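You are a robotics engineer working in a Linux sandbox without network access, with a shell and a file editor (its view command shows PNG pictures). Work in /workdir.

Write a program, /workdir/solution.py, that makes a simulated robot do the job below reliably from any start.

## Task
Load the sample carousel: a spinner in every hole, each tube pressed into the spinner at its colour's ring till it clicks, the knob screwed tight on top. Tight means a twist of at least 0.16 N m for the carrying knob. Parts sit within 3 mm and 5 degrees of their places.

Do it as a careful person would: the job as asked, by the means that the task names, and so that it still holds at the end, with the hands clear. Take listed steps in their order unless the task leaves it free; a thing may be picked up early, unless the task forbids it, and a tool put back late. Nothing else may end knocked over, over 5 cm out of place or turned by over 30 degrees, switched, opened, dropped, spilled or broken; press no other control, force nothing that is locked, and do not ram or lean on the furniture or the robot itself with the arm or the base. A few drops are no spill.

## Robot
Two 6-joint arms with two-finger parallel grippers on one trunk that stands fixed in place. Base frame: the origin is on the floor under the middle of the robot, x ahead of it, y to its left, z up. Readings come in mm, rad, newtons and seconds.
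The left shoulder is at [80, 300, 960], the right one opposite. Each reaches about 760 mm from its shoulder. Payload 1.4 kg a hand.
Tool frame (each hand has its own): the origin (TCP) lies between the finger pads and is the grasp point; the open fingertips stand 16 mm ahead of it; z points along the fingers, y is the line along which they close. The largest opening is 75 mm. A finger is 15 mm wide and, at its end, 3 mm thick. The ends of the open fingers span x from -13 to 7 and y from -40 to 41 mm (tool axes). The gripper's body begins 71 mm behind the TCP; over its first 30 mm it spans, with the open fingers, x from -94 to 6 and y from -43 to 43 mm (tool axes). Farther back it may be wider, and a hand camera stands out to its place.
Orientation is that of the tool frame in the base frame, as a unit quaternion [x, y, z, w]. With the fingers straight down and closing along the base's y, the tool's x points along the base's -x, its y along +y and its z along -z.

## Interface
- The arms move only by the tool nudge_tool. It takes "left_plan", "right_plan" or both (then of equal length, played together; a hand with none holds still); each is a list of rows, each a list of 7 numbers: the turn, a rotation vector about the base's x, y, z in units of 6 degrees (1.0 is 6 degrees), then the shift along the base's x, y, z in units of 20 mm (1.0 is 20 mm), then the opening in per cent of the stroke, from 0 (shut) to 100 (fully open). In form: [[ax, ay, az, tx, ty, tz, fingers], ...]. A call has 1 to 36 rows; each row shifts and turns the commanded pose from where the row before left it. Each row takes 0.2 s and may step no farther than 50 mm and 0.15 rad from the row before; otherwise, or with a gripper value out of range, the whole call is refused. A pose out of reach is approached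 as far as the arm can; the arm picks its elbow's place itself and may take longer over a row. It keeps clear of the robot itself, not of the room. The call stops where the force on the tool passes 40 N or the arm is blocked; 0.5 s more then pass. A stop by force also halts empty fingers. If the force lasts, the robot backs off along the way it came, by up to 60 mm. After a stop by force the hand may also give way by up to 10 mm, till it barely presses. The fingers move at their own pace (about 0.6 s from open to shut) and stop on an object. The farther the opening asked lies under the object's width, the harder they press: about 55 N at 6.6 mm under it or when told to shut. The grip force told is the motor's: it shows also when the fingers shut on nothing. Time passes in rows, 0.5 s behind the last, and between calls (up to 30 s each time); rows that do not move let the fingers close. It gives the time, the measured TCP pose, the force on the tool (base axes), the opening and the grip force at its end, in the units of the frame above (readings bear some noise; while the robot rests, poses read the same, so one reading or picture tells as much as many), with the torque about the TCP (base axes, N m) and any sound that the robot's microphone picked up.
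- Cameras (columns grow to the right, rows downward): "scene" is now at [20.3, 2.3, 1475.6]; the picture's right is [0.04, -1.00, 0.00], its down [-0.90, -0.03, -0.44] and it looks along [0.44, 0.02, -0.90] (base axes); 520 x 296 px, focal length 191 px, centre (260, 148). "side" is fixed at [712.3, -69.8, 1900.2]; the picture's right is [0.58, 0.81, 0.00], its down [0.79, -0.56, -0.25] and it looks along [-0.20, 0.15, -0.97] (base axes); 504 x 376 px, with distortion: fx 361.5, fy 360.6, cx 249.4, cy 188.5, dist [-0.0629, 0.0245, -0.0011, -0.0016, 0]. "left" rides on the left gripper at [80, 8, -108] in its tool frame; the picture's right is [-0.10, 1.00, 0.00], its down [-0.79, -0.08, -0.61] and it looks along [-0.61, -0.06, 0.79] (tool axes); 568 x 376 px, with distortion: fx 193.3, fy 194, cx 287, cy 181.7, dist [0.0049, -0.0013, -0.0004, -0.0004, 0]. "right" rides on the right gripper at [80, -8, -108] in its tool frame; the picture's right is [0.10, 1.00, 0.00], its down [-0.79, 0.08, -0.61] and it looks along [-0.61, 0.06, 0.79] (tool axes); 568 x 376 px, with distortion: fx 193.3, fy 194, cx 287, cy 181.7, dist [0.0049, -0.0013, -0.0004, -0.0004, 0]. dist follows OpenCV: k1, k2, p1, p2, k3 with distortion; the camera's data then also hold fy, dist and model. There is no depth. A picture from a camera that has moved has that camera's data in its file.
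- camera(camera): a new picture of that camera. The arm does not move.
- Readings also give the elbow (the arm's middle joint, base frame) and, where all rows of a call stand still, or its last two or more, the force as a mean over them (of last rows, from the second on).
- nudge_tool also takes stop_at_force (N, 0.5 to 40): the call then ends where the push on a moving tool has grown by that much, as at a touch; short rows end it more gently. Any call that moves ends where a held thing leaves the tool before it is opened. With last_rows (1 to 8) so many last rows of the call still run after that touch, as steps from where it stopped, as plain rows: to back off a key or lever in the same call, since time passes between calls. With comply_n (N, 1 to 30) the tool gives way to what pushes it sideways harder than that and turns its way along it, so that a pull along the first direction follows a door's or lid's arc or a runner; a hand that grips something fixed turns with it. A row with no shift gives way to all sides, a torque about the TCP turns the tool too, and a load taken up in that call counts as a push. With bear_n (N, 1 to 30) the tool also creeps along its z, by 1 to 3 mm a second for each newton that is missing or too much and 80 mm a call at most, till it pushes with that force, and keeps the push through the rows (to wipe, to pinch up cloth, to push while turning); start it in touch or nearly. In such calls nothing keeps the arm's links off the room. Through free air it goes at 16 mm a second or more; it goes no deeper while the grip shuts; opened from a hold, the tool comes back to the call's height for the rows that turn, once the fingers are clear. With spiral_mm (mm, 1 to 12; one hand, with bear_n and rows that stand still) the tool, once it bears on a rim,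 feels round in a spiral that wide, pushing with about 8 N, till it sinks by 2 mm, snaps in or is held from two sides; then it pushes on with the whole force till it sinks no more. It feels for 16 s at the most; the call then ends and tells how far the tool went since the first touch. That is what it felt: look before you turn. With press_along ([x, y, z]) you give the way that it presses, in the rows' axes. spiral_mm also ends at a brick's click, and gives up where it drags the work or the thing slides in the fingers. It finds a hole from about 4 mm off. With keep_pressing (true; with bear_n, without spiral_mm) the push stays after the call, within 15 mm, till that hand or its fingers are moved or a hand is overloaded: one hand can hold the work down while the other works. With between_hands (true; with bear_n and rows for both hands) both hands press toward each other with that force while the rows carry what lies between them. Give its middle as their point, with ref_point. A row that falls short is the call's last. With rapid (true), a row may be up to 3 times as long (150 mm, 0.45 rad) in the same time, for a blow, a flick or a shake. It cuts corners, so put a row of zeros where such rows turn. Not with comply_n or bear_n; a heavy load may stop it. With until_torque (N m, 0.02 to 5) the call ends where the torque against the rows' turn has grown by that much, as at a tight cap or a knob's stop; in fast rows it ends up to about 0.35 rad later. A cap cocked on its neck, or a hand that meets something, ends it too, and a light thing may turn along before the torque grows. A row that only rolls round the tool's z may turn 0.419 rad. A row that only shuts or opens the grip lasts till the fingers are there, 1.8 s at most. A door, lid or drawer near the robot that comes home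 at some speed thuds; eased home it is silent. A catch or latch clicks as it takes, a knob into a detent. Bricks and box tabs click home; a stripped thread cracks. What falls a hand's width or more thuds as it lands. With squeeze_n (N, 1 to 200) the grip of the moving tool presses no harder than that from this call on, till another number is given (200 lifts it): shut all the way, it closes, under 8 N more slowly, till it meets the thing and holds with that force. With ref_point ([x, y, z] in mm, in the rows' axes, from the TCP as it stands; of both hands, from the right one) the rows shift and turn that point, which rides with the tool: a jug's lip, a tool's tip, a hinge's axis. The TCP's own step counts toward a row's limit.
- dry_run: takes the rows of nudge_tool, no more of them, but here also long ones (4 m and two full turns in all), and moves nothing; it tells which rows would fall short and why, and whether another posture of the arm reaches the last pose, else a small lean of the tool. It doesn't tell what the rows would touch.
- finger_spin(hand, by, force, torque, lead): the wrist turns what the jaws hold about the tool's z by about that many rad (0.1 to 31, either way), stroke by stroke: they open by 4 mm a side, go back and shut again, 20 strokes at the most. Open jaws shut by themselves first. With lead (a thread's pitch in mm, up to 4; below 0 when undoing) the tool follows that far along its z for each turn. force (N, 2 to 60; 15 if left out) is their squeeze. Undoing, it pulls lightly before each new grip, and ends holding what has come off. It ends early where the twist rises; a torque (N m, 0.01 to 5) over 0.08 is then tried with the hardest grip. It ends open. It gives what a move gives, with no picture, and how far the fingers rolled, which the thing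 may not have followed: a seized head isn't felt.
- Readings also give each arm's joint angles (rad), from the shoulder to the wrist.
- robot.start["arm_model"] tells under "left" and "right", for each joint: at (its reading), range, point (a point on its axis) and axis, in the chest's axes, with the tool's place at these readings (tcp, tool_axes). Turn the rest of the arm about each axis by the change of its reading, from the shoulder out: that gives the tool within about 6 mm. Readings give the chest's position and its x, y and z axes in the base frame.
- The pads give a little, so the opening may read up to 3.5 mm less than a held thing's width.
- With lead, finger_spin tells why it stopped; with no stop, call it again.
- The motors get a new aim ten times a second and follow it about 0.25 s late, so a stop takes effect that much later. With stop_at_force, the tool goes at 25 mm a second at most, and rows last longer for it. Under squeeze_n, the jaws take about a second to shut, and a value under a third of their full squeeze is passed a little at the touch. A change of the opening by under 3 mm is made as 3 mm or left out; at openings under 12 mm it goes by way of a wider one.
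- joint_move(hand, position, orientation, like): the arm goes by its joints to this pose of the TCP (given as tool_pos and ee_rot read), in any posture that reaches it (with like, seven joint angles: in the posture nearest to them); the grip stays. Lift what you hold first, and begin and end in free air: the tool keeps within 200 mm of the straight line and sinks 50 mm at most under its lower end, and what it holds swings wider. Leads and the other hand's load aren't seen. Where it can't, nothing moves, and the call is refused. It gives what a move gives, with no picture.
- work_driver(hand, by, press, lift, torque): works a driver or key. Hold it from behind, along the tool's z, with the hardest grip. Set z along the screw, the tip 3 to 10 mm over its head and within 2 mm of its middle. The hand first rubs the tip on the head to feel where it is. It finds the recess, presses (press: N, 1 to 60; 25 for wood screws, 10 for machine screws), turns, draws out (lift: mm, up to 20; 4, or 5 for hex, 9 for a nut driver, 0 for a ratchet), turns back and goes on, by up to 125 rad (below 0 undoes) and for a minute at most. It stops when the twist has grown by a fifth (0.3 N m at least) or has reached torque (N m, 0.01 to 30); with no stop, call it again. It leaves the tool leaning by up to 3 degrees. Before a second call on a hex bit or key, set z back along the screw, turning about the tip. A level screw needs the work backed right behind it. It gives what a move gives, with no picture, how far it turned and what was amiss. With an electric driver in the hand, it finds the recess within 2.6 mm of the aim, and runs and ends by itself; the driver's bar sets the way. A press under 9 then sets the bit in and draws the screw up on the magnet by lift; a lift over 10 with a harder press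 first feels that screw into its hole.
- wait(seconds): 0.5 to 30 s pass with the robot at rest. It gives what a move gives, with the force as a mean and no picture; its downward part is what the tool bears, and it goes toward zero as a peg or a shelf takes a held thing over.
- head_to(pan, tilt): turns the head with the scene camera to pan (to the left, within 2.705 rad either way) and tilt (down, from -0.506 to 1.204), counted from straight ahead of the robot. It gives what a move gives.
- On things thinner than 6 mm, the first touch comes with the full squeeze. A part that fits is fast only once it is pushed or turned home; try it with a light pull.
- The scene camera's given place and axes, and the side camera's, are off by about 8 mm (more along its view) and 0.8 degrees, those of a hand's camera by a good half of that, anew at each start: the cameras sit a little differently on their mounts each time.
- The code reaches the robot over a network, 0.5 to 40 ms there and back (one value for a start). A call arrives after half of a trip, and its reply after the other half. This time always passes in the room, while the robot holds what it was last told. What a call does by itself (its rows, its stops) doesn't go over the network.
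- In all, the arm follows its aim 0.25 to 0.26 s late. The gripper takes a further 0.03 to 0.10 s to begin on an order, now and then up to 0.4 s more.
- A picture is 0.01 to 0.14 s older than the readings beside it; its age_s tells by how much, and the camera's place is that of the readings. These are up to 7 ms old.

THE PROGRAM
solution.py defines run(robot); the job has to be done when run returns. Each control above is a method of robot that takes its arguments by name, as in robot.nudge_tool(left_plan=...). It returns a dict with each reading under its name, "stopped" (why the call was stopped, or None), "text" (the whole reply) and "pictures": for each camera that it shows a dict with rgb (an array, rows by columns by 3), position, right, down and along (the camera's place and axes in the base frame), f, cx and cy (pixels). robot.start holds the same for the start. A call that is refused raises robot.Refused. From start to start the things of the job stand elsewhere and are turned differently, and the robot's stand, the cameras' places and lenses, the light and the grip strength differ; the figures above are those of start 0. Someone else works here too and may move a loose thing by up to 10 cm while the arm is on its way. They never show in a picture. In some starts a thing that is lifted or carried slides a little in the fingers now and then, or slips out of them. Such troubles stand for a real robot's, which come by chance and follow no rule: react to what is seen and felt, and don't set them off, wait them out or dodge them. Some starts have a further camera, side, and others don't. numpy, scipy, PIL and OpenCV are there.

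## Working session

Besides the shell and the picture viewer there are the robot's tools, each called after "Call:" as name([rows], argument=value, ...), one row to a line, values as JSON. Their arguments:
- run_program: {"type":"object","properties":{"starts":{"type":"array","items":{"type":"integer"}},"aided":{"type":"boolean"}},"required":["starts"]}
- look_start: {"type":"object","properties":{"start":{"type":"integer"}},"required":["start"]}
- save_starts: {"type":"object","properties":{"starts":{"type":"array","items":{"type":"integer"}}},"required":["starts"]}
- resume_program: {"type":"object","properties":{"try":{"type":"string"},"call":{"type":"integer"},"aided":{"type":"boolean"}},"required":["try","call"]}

Start 0 reads:
clock: 0.0
left_tool_pos: [399.9, 300.3, 883.2]
left_ee_rot: [0.009, 1.0, -0.001, 0.01]
left_ft_force: [-0.4, 0.3, 0.6]
left_wrist_torque: [0.02, -0.03, 0.02]
left_opening: 75.0
left_grip_force: 0.0
left_joint angles: [0.0, 0.463, 0.0, 1.639, 1.023, 1.567, -0.017]
left_elbow: [198.0, 299.9, 1195.8]
right_tool_pos: [306.8, -300.9, 882.2]
right_ee_rot: [-0.011, 1.0, -0.008, 0.006]
right_ft_force: [0.1, 0.2, 0.5]
right_wrist_torque: [0.04, -0.02, 0.02]
right_opening: 75.0
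right_grip_force: 0.1
right_joint angles: [0.01, 0.136, 0.0, 2.077, 0.918, 1.587, -0.012]
right_elbow: [116.0, -298.9, 1221.8]
chest position: [0.0, -0.2, 959.9]
chest axes: [[1.0, 0.0, 0.0], [0.0, 1.0, 0.0], [0.0, 0.0, 1.0]]
head pan, tilt: [0.037, 1.119]
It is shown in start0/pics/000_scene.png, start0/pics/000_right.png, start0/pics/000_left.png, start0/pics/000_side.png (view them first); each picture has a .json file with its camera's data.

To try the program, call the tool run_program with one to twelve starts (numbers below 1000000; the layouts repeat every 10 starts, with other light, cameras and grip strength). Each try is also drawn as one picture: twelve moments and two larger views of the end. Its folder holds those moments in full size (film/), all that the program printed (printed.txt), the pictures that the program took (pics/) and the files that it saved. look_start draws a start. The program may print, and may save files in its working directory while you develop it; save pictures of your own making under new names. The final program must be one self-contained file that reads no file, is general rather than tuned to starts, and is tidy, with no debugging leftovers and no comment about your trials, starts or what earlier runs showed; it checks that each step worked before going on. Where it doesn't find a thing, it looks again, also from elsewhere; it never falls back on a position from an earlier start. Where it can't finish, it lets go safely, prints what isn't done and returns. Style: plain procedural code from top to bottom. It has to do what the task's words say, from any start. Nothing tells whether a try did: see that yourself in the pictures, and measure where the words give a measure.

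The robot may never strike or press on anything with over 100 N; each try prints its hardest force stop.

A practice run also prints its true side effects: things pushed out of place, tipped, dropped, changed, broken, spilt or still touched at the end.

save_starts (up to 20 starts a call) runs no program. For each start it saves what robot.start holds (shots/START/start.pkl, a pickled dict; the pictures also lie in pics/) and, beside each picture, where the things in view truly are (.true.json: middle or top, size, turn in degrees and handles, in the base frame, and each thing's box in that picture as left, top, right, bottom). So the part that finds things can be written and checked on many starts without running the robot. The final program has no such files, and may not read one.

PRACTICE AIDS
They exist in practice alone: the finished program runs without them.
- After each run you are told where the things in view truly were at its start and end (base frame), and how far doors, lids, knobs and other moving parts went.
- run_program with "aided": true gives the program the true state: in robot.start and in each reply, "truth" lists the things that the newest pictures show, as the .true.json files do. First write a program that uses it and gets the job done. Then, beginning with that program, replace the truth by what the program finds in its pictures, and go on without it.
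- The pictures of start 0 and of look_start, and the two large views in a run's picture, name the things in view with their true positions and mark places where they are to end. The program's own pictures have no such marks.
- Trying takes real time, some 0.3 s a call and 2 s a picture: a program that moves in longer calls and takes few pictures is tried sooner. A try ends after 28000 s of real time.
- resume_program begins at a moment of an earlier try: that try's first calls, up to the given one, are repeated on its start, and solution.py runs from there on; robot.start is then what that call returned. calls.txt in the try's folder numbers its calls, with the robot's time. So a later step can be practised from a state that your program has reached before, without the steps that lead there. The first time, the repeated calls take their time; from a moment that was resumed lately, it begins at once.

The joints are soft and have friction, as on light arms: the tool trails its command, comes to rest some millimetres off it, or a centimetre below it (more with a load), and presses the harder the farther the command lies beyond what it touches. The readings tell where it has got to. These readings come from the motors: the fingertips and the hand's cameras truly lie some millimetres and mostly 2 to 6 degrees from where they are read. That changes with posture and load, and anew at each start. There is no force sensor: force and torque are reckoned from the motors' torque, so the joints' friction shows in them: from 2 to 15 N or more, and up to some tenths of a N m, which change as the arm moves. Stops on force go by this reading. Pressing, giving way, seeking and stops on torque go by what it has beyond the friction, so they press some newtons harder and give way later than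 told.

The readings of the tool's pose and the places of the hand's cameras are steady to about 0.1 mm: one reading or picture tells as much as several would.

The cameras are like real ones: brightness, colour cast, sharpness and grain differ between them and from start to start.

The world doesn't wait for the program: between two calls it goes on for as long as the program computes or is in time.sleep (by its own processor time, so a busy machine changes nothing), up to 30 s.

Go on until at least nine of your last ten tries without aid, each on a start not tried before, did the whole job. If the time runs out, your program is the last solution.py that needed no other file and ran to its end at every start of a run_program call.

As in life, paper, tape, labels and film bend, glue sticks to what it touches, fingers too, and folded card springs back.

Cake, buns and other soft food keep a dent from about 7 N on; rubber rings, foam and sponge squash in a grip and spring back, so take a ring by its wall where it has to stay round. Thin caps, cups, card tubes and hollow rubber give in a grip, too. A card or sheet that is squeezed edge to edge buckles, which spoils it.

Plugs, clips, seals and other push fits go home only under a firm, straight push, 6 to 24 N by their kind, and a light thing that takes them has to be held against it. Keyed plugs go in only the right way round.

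```bash
cd /workdir; ls -laR . | head -50; for f in start0/pics/*.json; do echo $f; cat $f; echo; done; nproc; free -g; python3 -c "import sys, numpy, scipy, cv2; print(sys.version, numpy.__version__, scipy.__version__, cv2.__version__)"
```

```text
.:
total 16
drwxr-xr-x  4 agent agent 4096 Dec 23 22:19 .
drwxr-xr-x 22 root  root  4096 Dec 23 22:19 ..
drwxr-xr-x  2 agent agent 4096 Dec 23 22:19 pics
drwxr-xr-x  3 agent agent 4096 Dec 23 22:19 start0

./pics:
total 8
drwxr-xr-x 2 agent agent 4096 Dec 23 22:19 .
drwxr-xr-x 4 agent agent 4096 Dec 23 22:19 ..

./start0:
total 12
drwxr-xr-x 3 agent agent 4096 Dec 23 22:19 .
drwxr-xr-x 4 agent agent 4096 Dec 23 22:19 ..
drwxr-xr-x 2 agent agent 4096 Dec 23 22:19 pics

./start0/pics:
total 1060
drwxr-xr-x 2 agent agent   4096 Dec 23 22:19 .
drwxr-xr-x 3 agent agent   4096 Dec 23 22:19 ..
-rw-r--r-- 1 agent agent    277 Jan  1  1970 000_left.json
-rw-r--r-- 1 agent agent 269549 Jan  1  1970 000_left.png
-rw-r--r-- 1 agent agent    276 Jan  1  1970 000_right.json
-rw-r--r-- 1 agent agent 267327 Jan  1  1970 000_right.png
-rw-r--r-- 1 agent agent    193 Jan  1  1970 000_scene.json
-rw-r--r-- 1 agent agent 222089 Jan  1  1970 000_scene.png
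-rw-r--r-- 1 agent agent    275 Jan  1  1970 000_side.json
-rw-r--r-- 1 agent agent 292152 Jan  1  1970 000_side.png
start0/pics/000_left.json
{"position": [317.9, 309.6, 988.0], "right": [0.1163, 0.9932, -0.0007], "down": [0.7734, -0.0901, 0.6274], "along": [0.6231, -0.0736, -0.7787], "f": 193.3, "cx": 287.0, "cy": 181.7, "fy": 194.0, "dist": [0.0049, -0.0013, -0.0004, -0.0004, 0], "model": "radial", "age_s": 0.047}
start0/pics/000_right.json
{"position": [225.6, -309.6, 989.8], "right": [-0.1183, 0.9928, -0.0175], "down": [0.7776, 0.1035, 0.6202], "along": [0.6175, 0.0597, -0.7843], "f": 193.3, "cx": 287.0, "cy": 181.7, "fy": 194.0, "dist": [0.0049, -0.0013, -0.0004, -0.0004, 0], "model": "radial", "age_s": 0.05}
start0/pics/000_scene.json
{"position": [20.3, 2.3, 1475.6], "right": [0.0359, -0.9994, 0.0], "down": [-0.8988, -0.0323, -0.4372], "along": [0.4369, 0.0157, -0.8994], "f": 191.4, "cx": 260.0, "cy": 148.0, "age_s": 0.045}
start0/pics/000_side.json
{"position": [712.3, -69.8, 1900.2], "right": [0.5834, 0.8122, 0.0], "down": [0.7859, -0.5645, -0.2523], "along": [-0.2049, 0.1472, -0.9676], "f": 361.5, "cx": 249.4, "cy": 188.5, "fy": 360.6, "dist": [-0.0629, 0.0245, -0.0011, -0.0016, 0], "model": "radial", "age_s": 0.035}
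2
               total        used        free      shared  buff/cache   available
Mem:               3           0           3           0           0           3
Swap:              0           0           0
3.13.15 (main, Aug  5 2026, 12:25:43) [GCC 15.3.0] 2.3.5 1.16.1 4.12.0
```

View /workdir/start0/pics/000_scene.png

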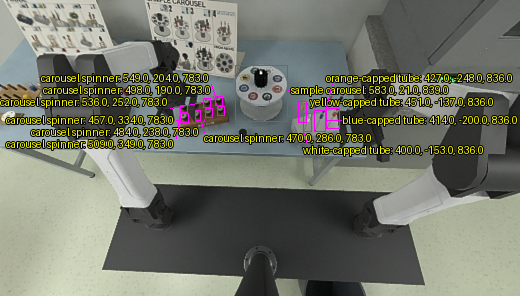

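View /workdir/start0/pics/000_right.png

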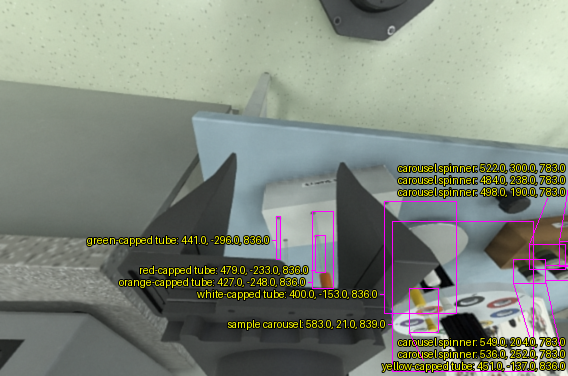

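View /workdir/start0/pics/000_left.png

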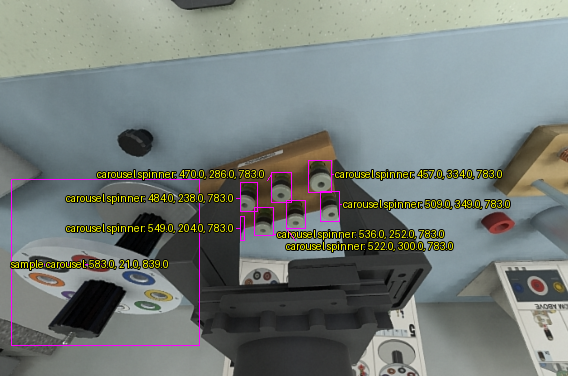

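View /workdir/start0/pics/000_side.png

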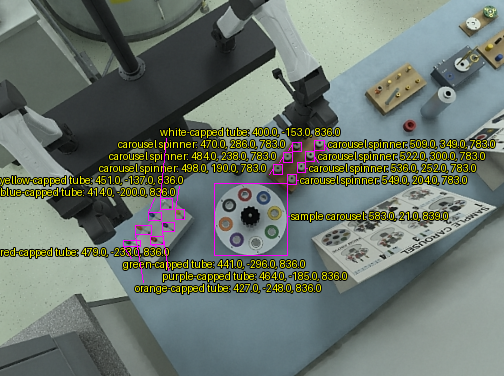

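Call:
save_starts(starts=[0,1,2,3,4,5,6,7,8,9,10,11,12,13,14,15,16,17,18,19])

```text
shots/0: start.pkl, pics/000_scene.true.json, pics/000_right.true.json, pics/000_left.true.json, pics/000_side.true.json
shots/1: start.pkl, pics/000_scene.true.json, pics/000_right.true.json, pics/000_left.true.json, pics/000_side.true.json
shots/2: start.pkl, pics/000_scene.true.json, pics/000_right.true.json, pics/000_left.true.json, pics/000_side.true.json
shots/3: start.pkl, pics/000_scene.true.json, pics/000_right.true.json, pics/000_left.true.json, pics/000_side.true.json
shots/4: start.pkl, pics/000_scene.true.json, pics/000_right.true.json, pics/000_left.true.json, pics/000_side.true.json
start 5: the simulator could not run this start; take another
shots/6: start.pkl, pics/000_scene.true.json, pics/000_right.true.json, pics/000_left.true.json, pics/000_side.true.json
shots/7: start.pkl, pics/000_scene.true.json, pics/000_right.true.json, pics/000_left.true.json, pics/000_side.true.json
shots/8: start.pkl, pics/000_scene.true.json, pics/000_right.true.json, pics/000_left.true.json, pics/000_side.true.json
shots/9: start.pkl, pics/000_scene.true.json, pics/000_right.true.json, pics/000_left.true.json, pics/000_side.true.json
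shots/10: start.pkl, pics/000_scene.true.json, pics/000_right.true.json, pics/000_left.true.json, pics/000_side.true.json
shots/11: start.pkl, pics/000_scene.true.json, pics/000_right.true.json, pics/000_left.true.json, pics/000_side.true.json
shots/12: start.pkl, pics/000_scene.true.json, pics/000_right.true.json, pics/000_left.true.json, pics/000_side.true.json
shots/13: start.pkl, pics/000_scene.true.json, pics/000_right.true.json, pics/000_left.true.json, pics/000_side.true.json
shots/14: start.pkl, pics/000_scene.true.json, pics/000_right.true.json, pics/000_left.true.json, pics/000_side.true.json
shots/15: start.pkl, pics/000_scene.true.json, pics/000_right.true.json, pics/000_left.true.json, pics/000_side.true.json
shots/16: start.pkl, pics/000_scene.true.json, pics/000_right.true.json, pics/000_left.true.json, pics/000_side.true.json
shots/17: start.pkl, pics/000_scene.true.json, pics/000_right.true.json, pics/000_left.true.json, pics/000_side.true.json
shots/18: start.pkl, pics/000_scene.true.json, pics/000_right.true.json, pics/000_left.true.json, pics/000_side.true.json
shots/19: start.pkl, pics/000_scene.true.json, pics/000_right.true.json, pics/000_left.true.json, pics/000_side.true.json
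```

```bash
cd /workdir; ls -R . | head -80
```

```text
.:
pics
shots
start0

./pics:

./shots:
0
1
10
11
12
13
14
15
16
17
18
19
2
3
4
6
7
8
9

./shots/0:
pics
start.pkl

./shots/0/pics:
000_left.json
000_left.png
000_left.true.json
000_right.json
000_right.png
000_right.true.json
000_scene.json
000_scene.png
000_scene.true.json
000_side.json
000_side.png
000_side.true.json

./shots/1:
pics
start.pkl

./shots/1/pics:
000_left.json
000_left.png
000_left.true.json
000_right.json
000_right.png
000_right.true.json
000_scene.json
000_scene.png
000_scene.true.json
000_side.json
000_side.png
000_side.true.json

./shots/10:
pics
start.pkl

./shots/10/pics:
000_left.json
000_left.png
000_left.true.json
000_right.json
000_right.png
000_right.true.json
000_scene.json
000_scene.png
000_scene.true.json
000_side.json
000_side.png
```

```bash
cd /workdir; python3 -c "
import json
for c in ['scene','side','left']:
    d=json.load(open('shots/0/pics/000_%s.true.json'%c))
    print(c, type(d))
    if isinstance(d,dict):
        for k,v in d.items():
            if isinstance(v,list):
                print(k)
                for x in v: print('  ',x)
            else: print(k,v)
    else:
        for x in d: print(x)
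" | cut -c1-420 | head -60
python3 -c "
import pickle
d=pickle.load(open('/workdir/shots/0/start.pkl','rb'))
for k,v in d.items():
    if k=='pictures':
        for c,p in v.items(): print(c,{a:(b if a!='rgb' else b.shape) for a,b in p.items()})
    else: print(k,':',str(v)[:3000])
"
```

```text
scene <class 'dict'>
time_s 0.0
things
   {'name': 'sample carousel', 'centre': [583.0, 21.0, 839.0], 'size': [208.0, 208.0, 198.0], 'yaw': -91.0, 'tilt': 0, 'foot_top_z': [740.0, 938.0], 'box': [235, 65, 287, 121]}
   {'name': 'carousel spinner', 'centre': [498.0, 190.0, 783.0], 'size': [25.0, 25.0, 74.0], 'yaw': 16.0, 'tilt': 0, 'foot_top_z': [746.0, 820.0], 'box': [217, 106, 224, 115]}
   {'name': 'carousel spinner', 'centre': [484.0, 238.0, 783.0], 'size': [25.0, 25.0, 74.0], 'yaw': 41.0, 'tilt': 0, 'foot_top_z': [746.0, 820.0], 'box': [205, 108, 212, 117]}
   {'name': 'carousel spinner', 'centre': [470.0, 286.0, 783.0], 'size': [25.0, 25.0, 74.0], 'yaw': 66.0, 'tilt': 0, 'foot_top_z': [746.0, 820.0], 'box': [195, 110, 200, 120]}
   {'name': 'carousel spinner', 'centre': [457.0, 334.0, 783.0], 'size': [25.0, 25.0, 74.0], 'yaw': 91.0, 'tilt': 0, 'foot_top_z': [746.0, 820.0], 'box': [180, 113, 188, 122]}
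   {'name': 'carousel spinner', 'centre': [549.0, 204.0, 783.0], 'size': [25.0, 25.0, 74.0], 'yaw': 116.0, 'tilt': 0, 'foot_top_z': [746.0, 820.0], 'box': [215, 96, 222, 105]}
   {'name': 'carousel spinner', 'centre': [536.0, 252.0, 783.0], 'size': [25.0, 25.0, 74.0], 'yaw': 141.0, 'tilt': 0, 'foot_top_z': [746.0, 820.0], 'box': [203, 98, 210, 107]}
   {'name': 'carousel spinner', 'centre': [522.0, 300.0, 783.0], 'size': [25.0, 25.0, 74.0], 'yaw': 166.0, 'tilt': 0, 'foot_top_z': [746.0, 820.0]}
   {'name': 'carousel spinner', 'centre': [509.0, 349.0, 783.0], 'size': [25.0, 25.0, 74.0], 'yaw': -169.0, 'tilt': 0, 'foot_top_z': [746.0, 820.0], 'box': [180, 105, 187, 112]}
   {'name': 'red-capped tube', 'centre': [479.0, -233.0, 836.0], 'size': [12.0, 12.0, 181.0], 'yaw': 17.0, 'tilt': 1, 'foot_top_z': [746.0, 927.0]}
   {'name': 'blue-capped tube', 'centre': [414.0, -200.0, 836.0], 'size': [12.0, 12.0, 181.0], 'yaw': 17.0, 'tilt': 1, 'foot_top_z': [746.0, 927.0], 'box': [314, 110, 325, 131]}
   {'name': 'yellow-capped tube', 'centre': [451.0, -137.0, 836.0], 'size': [12.0, 12.0, 181.0], 'yaw': 17.0, 'tilt': 1, 'foot_top_z': [746.0, 927.0], 'box': [298, 101, 306, 122]}
   {'name': 'green-capped tube', 'centre': [441.0, -296.0, 836.0], 'size': [12.0, 12.0, 181.0], 'yaw': 17.0, 'tilt': 1, 'foot_top_z': [746.0, 927.0]}
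   {'name': 'white-capped tube', 'centre': [400.0, -153.0, 836.0], 'size': [12.0, 12.0, 181.0], 'yaw': 17.0, 'tilt': 1, 'foot_top_z': [746.0, 927.0], 'box': [303, 113, 311, 131]}
   {'name': 'purple-capped tube', 'centre': [464.0, -185.0, 836.0], 'size': [12.0, 12.0, 181.0], 'yaw': 17.0, 'tilt': 1, 'foot_top_z': [746.0, 927.0]}
   {'name': 'orange-capped tube', 'centre': [427.0, -248.0, 836.0], 'size': [12.0, 12.0, 181.0], 'yaw': 17.0, 'tilt': 1, 'foot_top_z': [746.0, 927.0], 'box': [326, 108, 339, 128]}
side <class 'dict'>
time_s 0.0
things
   {'name': 'sample carousel', 'centre': [583.0, 21.0, 839.0], 'size': [208.0, 208.0, 198.0], 'yaw': -91.0, 'tilt': 0, 'foot_top_z': [740.0, 938.0], 'box': [214, 183, 287, 255]}
   {'name': 'carousel spinner', 'centre': [498.0, 190.0, 783.0], 'size': [25.0, 25.0, 74.0], 'yaw': 16.0, 'tilt': 0, 'foot_top_z': [746.0, 820.0], 'box': [273, 164, 282, 174]}
   {'name': 'carousel spinner', 'centre': [484.0, 238.0, 783.0], 'size': [25.0, 25.0, 74.0], 'yaw': 41.0, 'tilt': 0, 'foot_top_z': [746.0, 820.0], 'box': [283, 152, 292, 162]}
   {'name': 'carousel spinner', 'centre': [470.0, 286.0, 783.0], 'size': [25.0, 25.0, 74.0], 'yaw': 66.0, 'tilt': 0, 'foot_top_z': [746.0, 820.0], 'box': [292, 142, 301, 151]}
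   {'name': 'carousel spinner', 'centre': [457.0, 334.0, 783.0], 'size': [25.0, 25.0, 74.0], 'yaw': 91.0, 'tilt': 0, 'foot_top_z': [746.0, 820.0]}
   {'name': 'carousel spinner', 'centre': [549.0, 204.0, 783.0], 'size': [25.0, 25.0, 74.0], 'yaw': 116.0, 'tilt': 0, 'foot_top_z': [746.0, 820.0], 'box': [287, 174, 296, 184]}
   {'name': 'carousel spinner', 'centre': [536.0, 252.0, 783.0], 'size': [25.0, 25.0, 74.0], 'yaw': 141.0, 'tilt': 0, 'foot_top_z': [746.0, 820.0], 'box': [297, 162, 305, 172]}
   {'name': 'carousel spinner', 'centre': [522.0, 300.0, 783.0], 'size': [25.0, 25.0, 74.0], 'yaw': 166.0, 'tilt': 0, 'foot_top_z': [746.0, 820.0], 'box': [305, 151, 314, 161]}
   {'name': 'carousel spinner', 'centre': [509.0, 349.0, 783.0], 'size': [25.0, 25.0, 74.0], 'yaw': -169.0, 'tilt': 0, 'foot_top_z': [746.0, 820.0], 'box': [314, 140, 324, 150]}
   {'name': 'red-capped tube', 'centre': [479.0, -233.0, 836.0], 'size': [12.0, 12.0, 181.0], 'yaw': 17.0, 'tilt': 1, 'foot_top_z': [746.0, 927.0], 'box': [150, 236, 163, 244]}
   {'name': 'blue-capped tube', 'centre': [414.0, -200.0, 836.0], 'size': [12.0, 12.0, 181.0], 'yaw': 17.0, 'tilt': 1, 'foot_top_z': [746.0, 927.0], 'box': [148, 212, 161, 220]}
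   {'name': 'yellow-capped tube', 'centre': [451.0, -137.0, 836.0], 'size': [12.0, 12.0, 181.0], 'yaw': 17.0, 'tilt': 1, 'foot_top_z': [746.0, 927.0], 'box': [175, 209, 184, 219]}
   {'name': 'green-capped tube', 'centre': [441.0, -296.0, 836.0], 'size': [12.0, 12.0, 181.0], 'yaw': 17.0, 'tilt': 1, 'foot_top_z': [746.0, 927.0], 'box': [123, 240, 140, 246]}
   {'name': 'white-capped tube', 'centre': [400.0, -153.0, 836.0], 'size': [12.0, 12.0, 181.0], 'yaw': 17.0, 'tilt': 1, 'foot_top_z': [746.0, 927.0], 'box': [160, 198, 172, 209]}
   {'name': 'purple-capped tube', 'centre': [464.0, -185.0, 836.0], 'size': [12.0, 12.0, 181.0], 'yaw': 17.0, 'tilt': 1, 'foot_top_z': [746.0, 927.0], 'box': [162, 222, 174, 231]}
   {'name': 'orange-capped tube', 'centre': [427.0, -248.0, 836.0], 'size': [12.0, 12.0, 181.0], 'yaw': 17.0, 'tilt': 1, 'foot_top_z': [746.0, 927.0], 'box': [135, 225, 151, 234]}
left <class 'dict'>
time_s 0.0
things
   {'name': 'sample carousel', 'centre': [583.0, 21.0, 839.0], 'size': [208.0, 208.0, 198.0], 'yaw': -91.0, 'tilt': 0, 'foot_top_z': [740.0, 938.0], 'box': [11, 179, 199, 345]}
   {'name': 'carousel spinner', 'centre': [498.0, 190.0, 783.0], 'size': [25.0, 25.0, 74.0], 'yaw': 16.0, 'tilt': 0, 'foot_top_z': [746.0, 820.0]}
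   {'name': 'carousel spinner', 'centre': [484.0, 238.0, 783.0], 'size': [25.0, 25.0, 74.0], 'yaw': 41.0, 'tilt': 0, 'foot_top_z': [746.0, 820.0], 'box': [240, 182, 257, 211]}
   {'name': 'carousel spinner', 'centre': [470.0, 286.0, 783.0], 'size': [25.0, 25.0, 74.0], 'yaw': 66.0, 'tilt': 0, 'foot_top_z': [746.0, 820.0], 'box': [271, 172, 291, 202]}
   {'name': 'carousel spinner', 'centre': [457.0, 334.0, 783.0], 'size': [25.0, 25.0, 74.0], 'yaw': 91.0, 'tilt': 0, 'foot_top_z': [746.0, 820.0], 'box': [308, 160, 331, 192]}
   {'name': 'carousel spinner', 'centre': [549.0, 204.0, 783.0], 'size': [25.0, 25.0, 74.0], 'yaw': 116.0, 'tilt': 0, 'foot_top_z': [746.0, 820.0], 'box': [240, 216, 244, 240]}
   {'name': 'carousel spinner', 'centre': [536.0, 252.0, 783.0], 'size': [25.0, 25.0, 74.0], 'yaw': 141.0, 'tilt': 0, 'foot_top_z': [746.0, 820.0], 'box': [254, 207, 273, 235]}
   {'name': 'carousel spinner', 'centre': [522.0, 300.0, 783.0], 'size': [25.0, 25.0, 74.0], 'yaw': 166.0, 'tilt': 0, 'foot_top_z': [746.0, 820.0], 'box': [286, 200, 305, 228]}
   {'name': 'carousel spinner', 'centre': [509.0, 349.0, 783.0], 'size': [25.0, 25.0, 74.0], 'yaw': -169.0, 'tilt': 0, 'foot_top_z': [746.0, 820.0], 'box': [320, 191, 339, 221]}
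   {'name': 'red-capped tube', 'centre': [479.0, -233.0, 836.0], 'size': [12.0, 12.0, 181.0], 'yaw': 17.0, 'tilt': 1, 'foot_top_z': [746.0, 927.0]}
   {'name': 'blue-capped tube', 'centre': [414.0, -200.0, 836.0], 'size': [12.0, 12.0, 181.0], 'yaw': 17.0, 'tilt': 1, 'foot_top_z': [746.0, 927.0]}
   {'name': 'yellow-capped tube', 'centre': [451.0, -137.0, 836.0], 'size': [12.0, 12.0, 181.0], 'yaw': 17.0, 'tilt': 1, 'foot_top_z': [746.0, 927.0]}
   {'name': 'green-capped tube', 'centre': [441.0, -296.0, 836.0], 'size': [12.0, 12.0, 181.0], 'yaw': 17.0, 'tilt': 1, 'foot_top_z': [746.0, 927.0]}
   {'name': 'white-capped tube', 'centre': [400.0, -153.0, 836.0], 'size': [12.0, 12.0, 181.0], 'yaw': 17.0, 'tilt': 1, 'foot_top_z': [746.0, 927.0]}
   {'name': 'purple-capped tube', 'centre': [464.0, -185.0, 836.0], 'size': [12.0, 12.0, 181.0], 'yaw': 17.0, 'tilt': 1, 'foot_top_z': [746.0, 927.0]}
   {'name': 'orange-capped tube', 'centre': [427.0, -248.0, 836.0], 'size': [12.0, 12.0, 181.0], 'yaw': 17.0, 'tilt': 1, 'foot_top_z': [746.0, 927.0]}
stopped : None
text : clock: 0.0
left_tool_pos: [399.9, 300.3, 883.2]
left_ee_rot: [0.009, 1.0, -0.001, 0.01]
left_ft_force: [-0.4, 0.3, 0.6]
left_wrist_torque: [0.02, -0.03, 0.02]
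left_opening: 75.0
left_grip_force: 0.0
left_joint angles: [0.0, 0.463, 0.0, 1.639, 1.023, 1.567, -0.017]
left_elbow: [198.0, 299.9, 1195.8]
right_tool_pos: [306.8, -300.9, 882.2]
right_ee_rot: [-0.011, 1.0, -0.008, 0.006]
right_ft_force: [0.1, 0.2, 0.5]
right_wrist_torque: [0.04, -0.02, 0.02]
right_opening: 75.0
right_grip_force: 0.1
right_joint angles: [0.01, 0.136, 0.0, 2.077, 0.918, 1.587, -0.012]
right_elbow: [116.0, -298.9, 1221.8]
chest position: [0.0, -0.2, 959.9]
chest axes: [[1.0, 0.0, 0.0], [0.0, 1.0, 0.0], [0.0, 0.0, 1.0]]
head pan, tilt: [0.037, 1.119]
clock : 0.0
left_tool_pos : [399.9, 300.3, 883.2]
left_ee_rot : [0.009, 1.0, -0.001, 0.01]
left_ft_force : [-0.4, 0.3, 0.6]
left_wrist_torque : [0.02, -0.03, 0.02]
left_opening : 75.0
left_grip_force : 0.0
left_joint angles : [0.0, 0.463, 0.0, 1.639, 1.023, 1.567, -0.017]
left_elbow : [198.0, 299.9, 1195.8]
right_tool_pos : [306.8, -300.9, 882.2]
right_ee_rot : [-0.011, 1.0, -0.008, 0.006]
right_ft_force : [0.1, 0.2, 0.5]
right_wrist_torque : [0.04, -0.02, 0.02]
right_opening : 75.0
right_grip_force : 0.1
right_joint angles : [0.01, 0.136, 0.0, 2.077, 0.918, 1.587, -0.012]
right_elbow : [116.0, -298.9, 1221.8]
chest position : [0.0, -0.2, 959.9]
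chest axes : [[1.0, 0.0, 0.0], [0.0, 1.0, 0.0], [0.0, 0.0, 1.0]]
head pan, tilt : [0.037, 1.119]
scene {'position': array([  20.3,    2.3, 1475.6]), 'right': array([ 0.0359, -0.9994,  0.    ]), 'down': array([-0.8988, -0.0323, -0.4372]), 'along': array([ 0.4369,  0.0157, -0.8994]), 'f': 191.4, 'cx': 260.0, 'cy': 148.0, 'age_s': 0.045, 'rgb': (296, 520, 3)}
right {'position': array([ 225.6, -309.6,  989.8]), 'right': array([-0.1183,  0.9928, -0.0175]), 'down': array([0.7776, 0.1035, 0.6202]), 'along': array([ 0.6175,  0.0597, -0.7843]), 'f': 193.3, 'cx': 287.0, 'cy': 181.7, 'fy': 194.0, 'dist': array([ 0.0049, -0.0013, -0.0004, -0.0004,  0.    ]), 'model': 'radial', 'age_s': 0.05, 'rgb': (376, 568, 3)}
left {'position': array([317.9, 309.6, 988. ]), 'right': array([ 1.163e-01,  9.932e-01, -7.000e-04]), 'down': array([ 0.7734, -0.0901,  0.6274]), 'along': array([ 0.6231, -0.0736, -0.7787]), 'f': 193.3, 'cx': 287.0, 'cy': 181.7, 'fy': 194.0, 'dist': array([ 0.0049, -0.0013, -0.0004, -0.0004,  0.    ]), 'model': 'radial', 'age_s': 0.047, 'rgb': (376, 568, 3)}
side {'position': array([ 712.3,  -69.8, 1900.2]), 'right': array([0.5834, 0.8122, 0.    ]), 'down': array([ 0.7859, -0.5645, -0.2523]), 'along': array([-0.2049,  0.1472, -0.9676]), 'f': 361.5, 'cx': 249.4, 'cy': 188.5, 'fy': 360.6, 'dist': array([-0.0629,  0.0245, -0.0011, -0.0016,  0.    ]), 'model': 'radial', 'age_s': 0.035, 'rgb': (376, 504, 3)}
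arm_model : {'left': {'at': [0.00087, 0.46181, 0.0, 1.63852, 1.02259, 1.56818, -0.0171], 'range': [[-2.58309, 3.01942], [-1.53589, 2.05949], [0.0, 0.0], [0.03491, 3.05433], [-1.53589, 1.53589], [0.03491, 3.10669], [-2.05949, 2.05949]], 'point': [[60.0, 300.0, -40.9], [80.0, 300.0, 0.0], [80.0, 300.0, 0.0], [197.6, 299.9, 236.4], [439.4, 299.7, 164.4], [480.2, 299.6, 91.1], [441.4, 299.6, 55.1]], 'axis': [[0.0, 0.0, -1.0], [0.0008, 1.0, 0.0], [0.0, 0.0, 0.0], [0.0008, 1.0, 0.0], [0.0008, 1.0, 0.0], [0.9998, -0.0008, 0.0187], [-0.0187, 0.0027, 0.9998]], 'slides': [False, False, False, False, False, False, False], 'tcp': [399.9, 300.0, -76.7], 'tool_axes': [[-0.9997, 0.0179, -0.0187], [0.018, 0.9998, -0.0024], [0.0187, -0.0027, -0.9998]]}, 'right': {'at': [0.00977, 0.13596, 0.0, 2.07642, 0.91735, 1.58703, -0.01222], 'range': [[-2.58309, 3.01942], [-1.53589, 2.05949], [0.0, 0.0], [0.03491, 3.05433], [-1.53589, 1.53589], [0.03491, 3.10669], [-2.05949, 2.05949]], 'point': [[60.0, -300.0, -40.9], [80.0, -299.8, 0.0], [80.0, -299.8, 0.0], [115.8, -299.4, 261.6], [347.9, -297.2, 163.0], [388.3, -296.8, 89.5], [349.3, -297.8, 53.7]], 'axis': [[0.0, 0.0, 1.0], [-0.0097, 1.0, 0.0], [0.0, 0.0, 0.0], [-0.0097, 1.0, 0.0], [-0.0097, 1.0, 0.0], [-0.9999, -0.0097, -0.0119], [0.012, -0.0161, -0.9998]], 'slides': [False, False, False, False, False, False, False], 'tcp': [306.8, -300.8, -77.8], 'tool_axes': [[-0.9997, -0.022, -0.0117], [-0.0218, 0.9996, -0.0164], [0.012, -0.0161, -0.9998]]}}
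```

```bash
cd /workdir; mkdir -p v; cat > tools.py <<'EOF'
import cv2, numpy as np, pickle, json, glob, os
def load(s):
    return pickle.load(open('/workdir/shots/%d/start.pkl'%s,'rb'))
def up(img,k,box=None,interp=cv2.INTER_CUBIC):
    if box is not None:
        img=img[max(0,box[1]):box[3],max(0,box[0]):box[2]]
    return cv2.resize(img,None,fx=k,fy=k,interpolation=interp)
def save(name,rgb):
    cv2.imwrite('/workdir/v/'+name,cv2.cvtColor(np.ascontiguousarray(rgb),cv2.COLOR_RGB2BGR))
def rd(p):
    return cv2.cvtColor(cv2.imread(p),cv2.COLOR_BGR2RGB)
def grid(ims,cols):
    h=max(i.shape[0] for i in ims); w=max(i.shape[1] for i in ims)
    rows=(len(ims)+cols-1)//cols
    out=np.zeros((rows*h,cols*w,3),np.uint8)
    for k,i in enumerate(ims):
        out[(k//cols)*h:(k//cols)*h+i.shape[0],(k%cols)*w:(k%cols)*w+i.shape[1]]=i
    return out
EOF
python3 -c "
from tools import *
d=load(0)
save('a.png',up(d['pictures']['left']['rgb'],3))
save('b.png',up(d['pictures']['scene']['rgb'],6,(130,0,370,150)))
ims=[]
for s in [0,1,2,3,4,15,6,7,8,9]:
    d=load(s); print(s,list(d['pictures']),d['left_tool_pos'],d['right_tool_pos'],d['head pan, tilt'],d['chest position'])
    ims.append(d['pictures']['scene']['rgb'])
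save('c.png',grid(ims,3))
"
```

```text
0 ['scene', 'right', 'left', 'side'] [399.9, 300.3, 883.2] [306.8, -300.9, 882.2] [0.037, 1.119] [0.0, -0.2, 959.9]
1 ['scene', 'right', 'left', 'side'] [399.3, 303.6, 883.4] [398.8, -289.1, 884.0] [-0.248, 0.819] [-0.0, 0.0, 960.0]
2 ['scene', 'right', 'left', 'side'] [399.6, 297.4, 883.3] [307.3, -302.7, 881.6] [0.12, 0.803] [0.1, -0.0, 960.0]
3 ['scene', 'right', 'left', 'side'] [398.8, 306.5, 884.0] [307.9, -302.2, 882.4] [-0.155, 0.852] [0.3, 0.0, 960.0]
4 ['scene', 'right', 'left', 'side'] [313.5, 550.7, 886.6] [308.7, -302.5, 882.5] [-0.131, 0.998] [0.0, 0.1, 959.8]
15 ['scene', 'right', 'left', 'side'] [394.1, 299.8, 888.0] [308.4, -296.7, 883.0] [0.045, 0.986] [-0.2, 0.1, 959.7]
6 ['scene', 'right', 'left', 'side'] [399.4, 306.5, 887.4] [399.3, -300.2, 882.5] [-0.075, 1.056] [-0.1, 0.2, 960.0]
7 ['scene', 'right', 'left', 'side'] [398.7, 300.6, 884.2] [297.1, -303.1, 883.5] [0.216, 0.817] [-0.1, 0.0, 959.8]
8 ['scene', 'right', 'left', 'side'] [399.9, 300.4, 883.3] [305.6, -304.5, 882.0] [0.204, 0.834] [-0.1, -0.0, 960.0]
9 ['scene', 'right', 'left', 'side'] [500.0, 303.0, 885.2] [398.6, -306.6, 883.8] [0.822, 0.99] [-0.1, -0.1, 960.1]
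```

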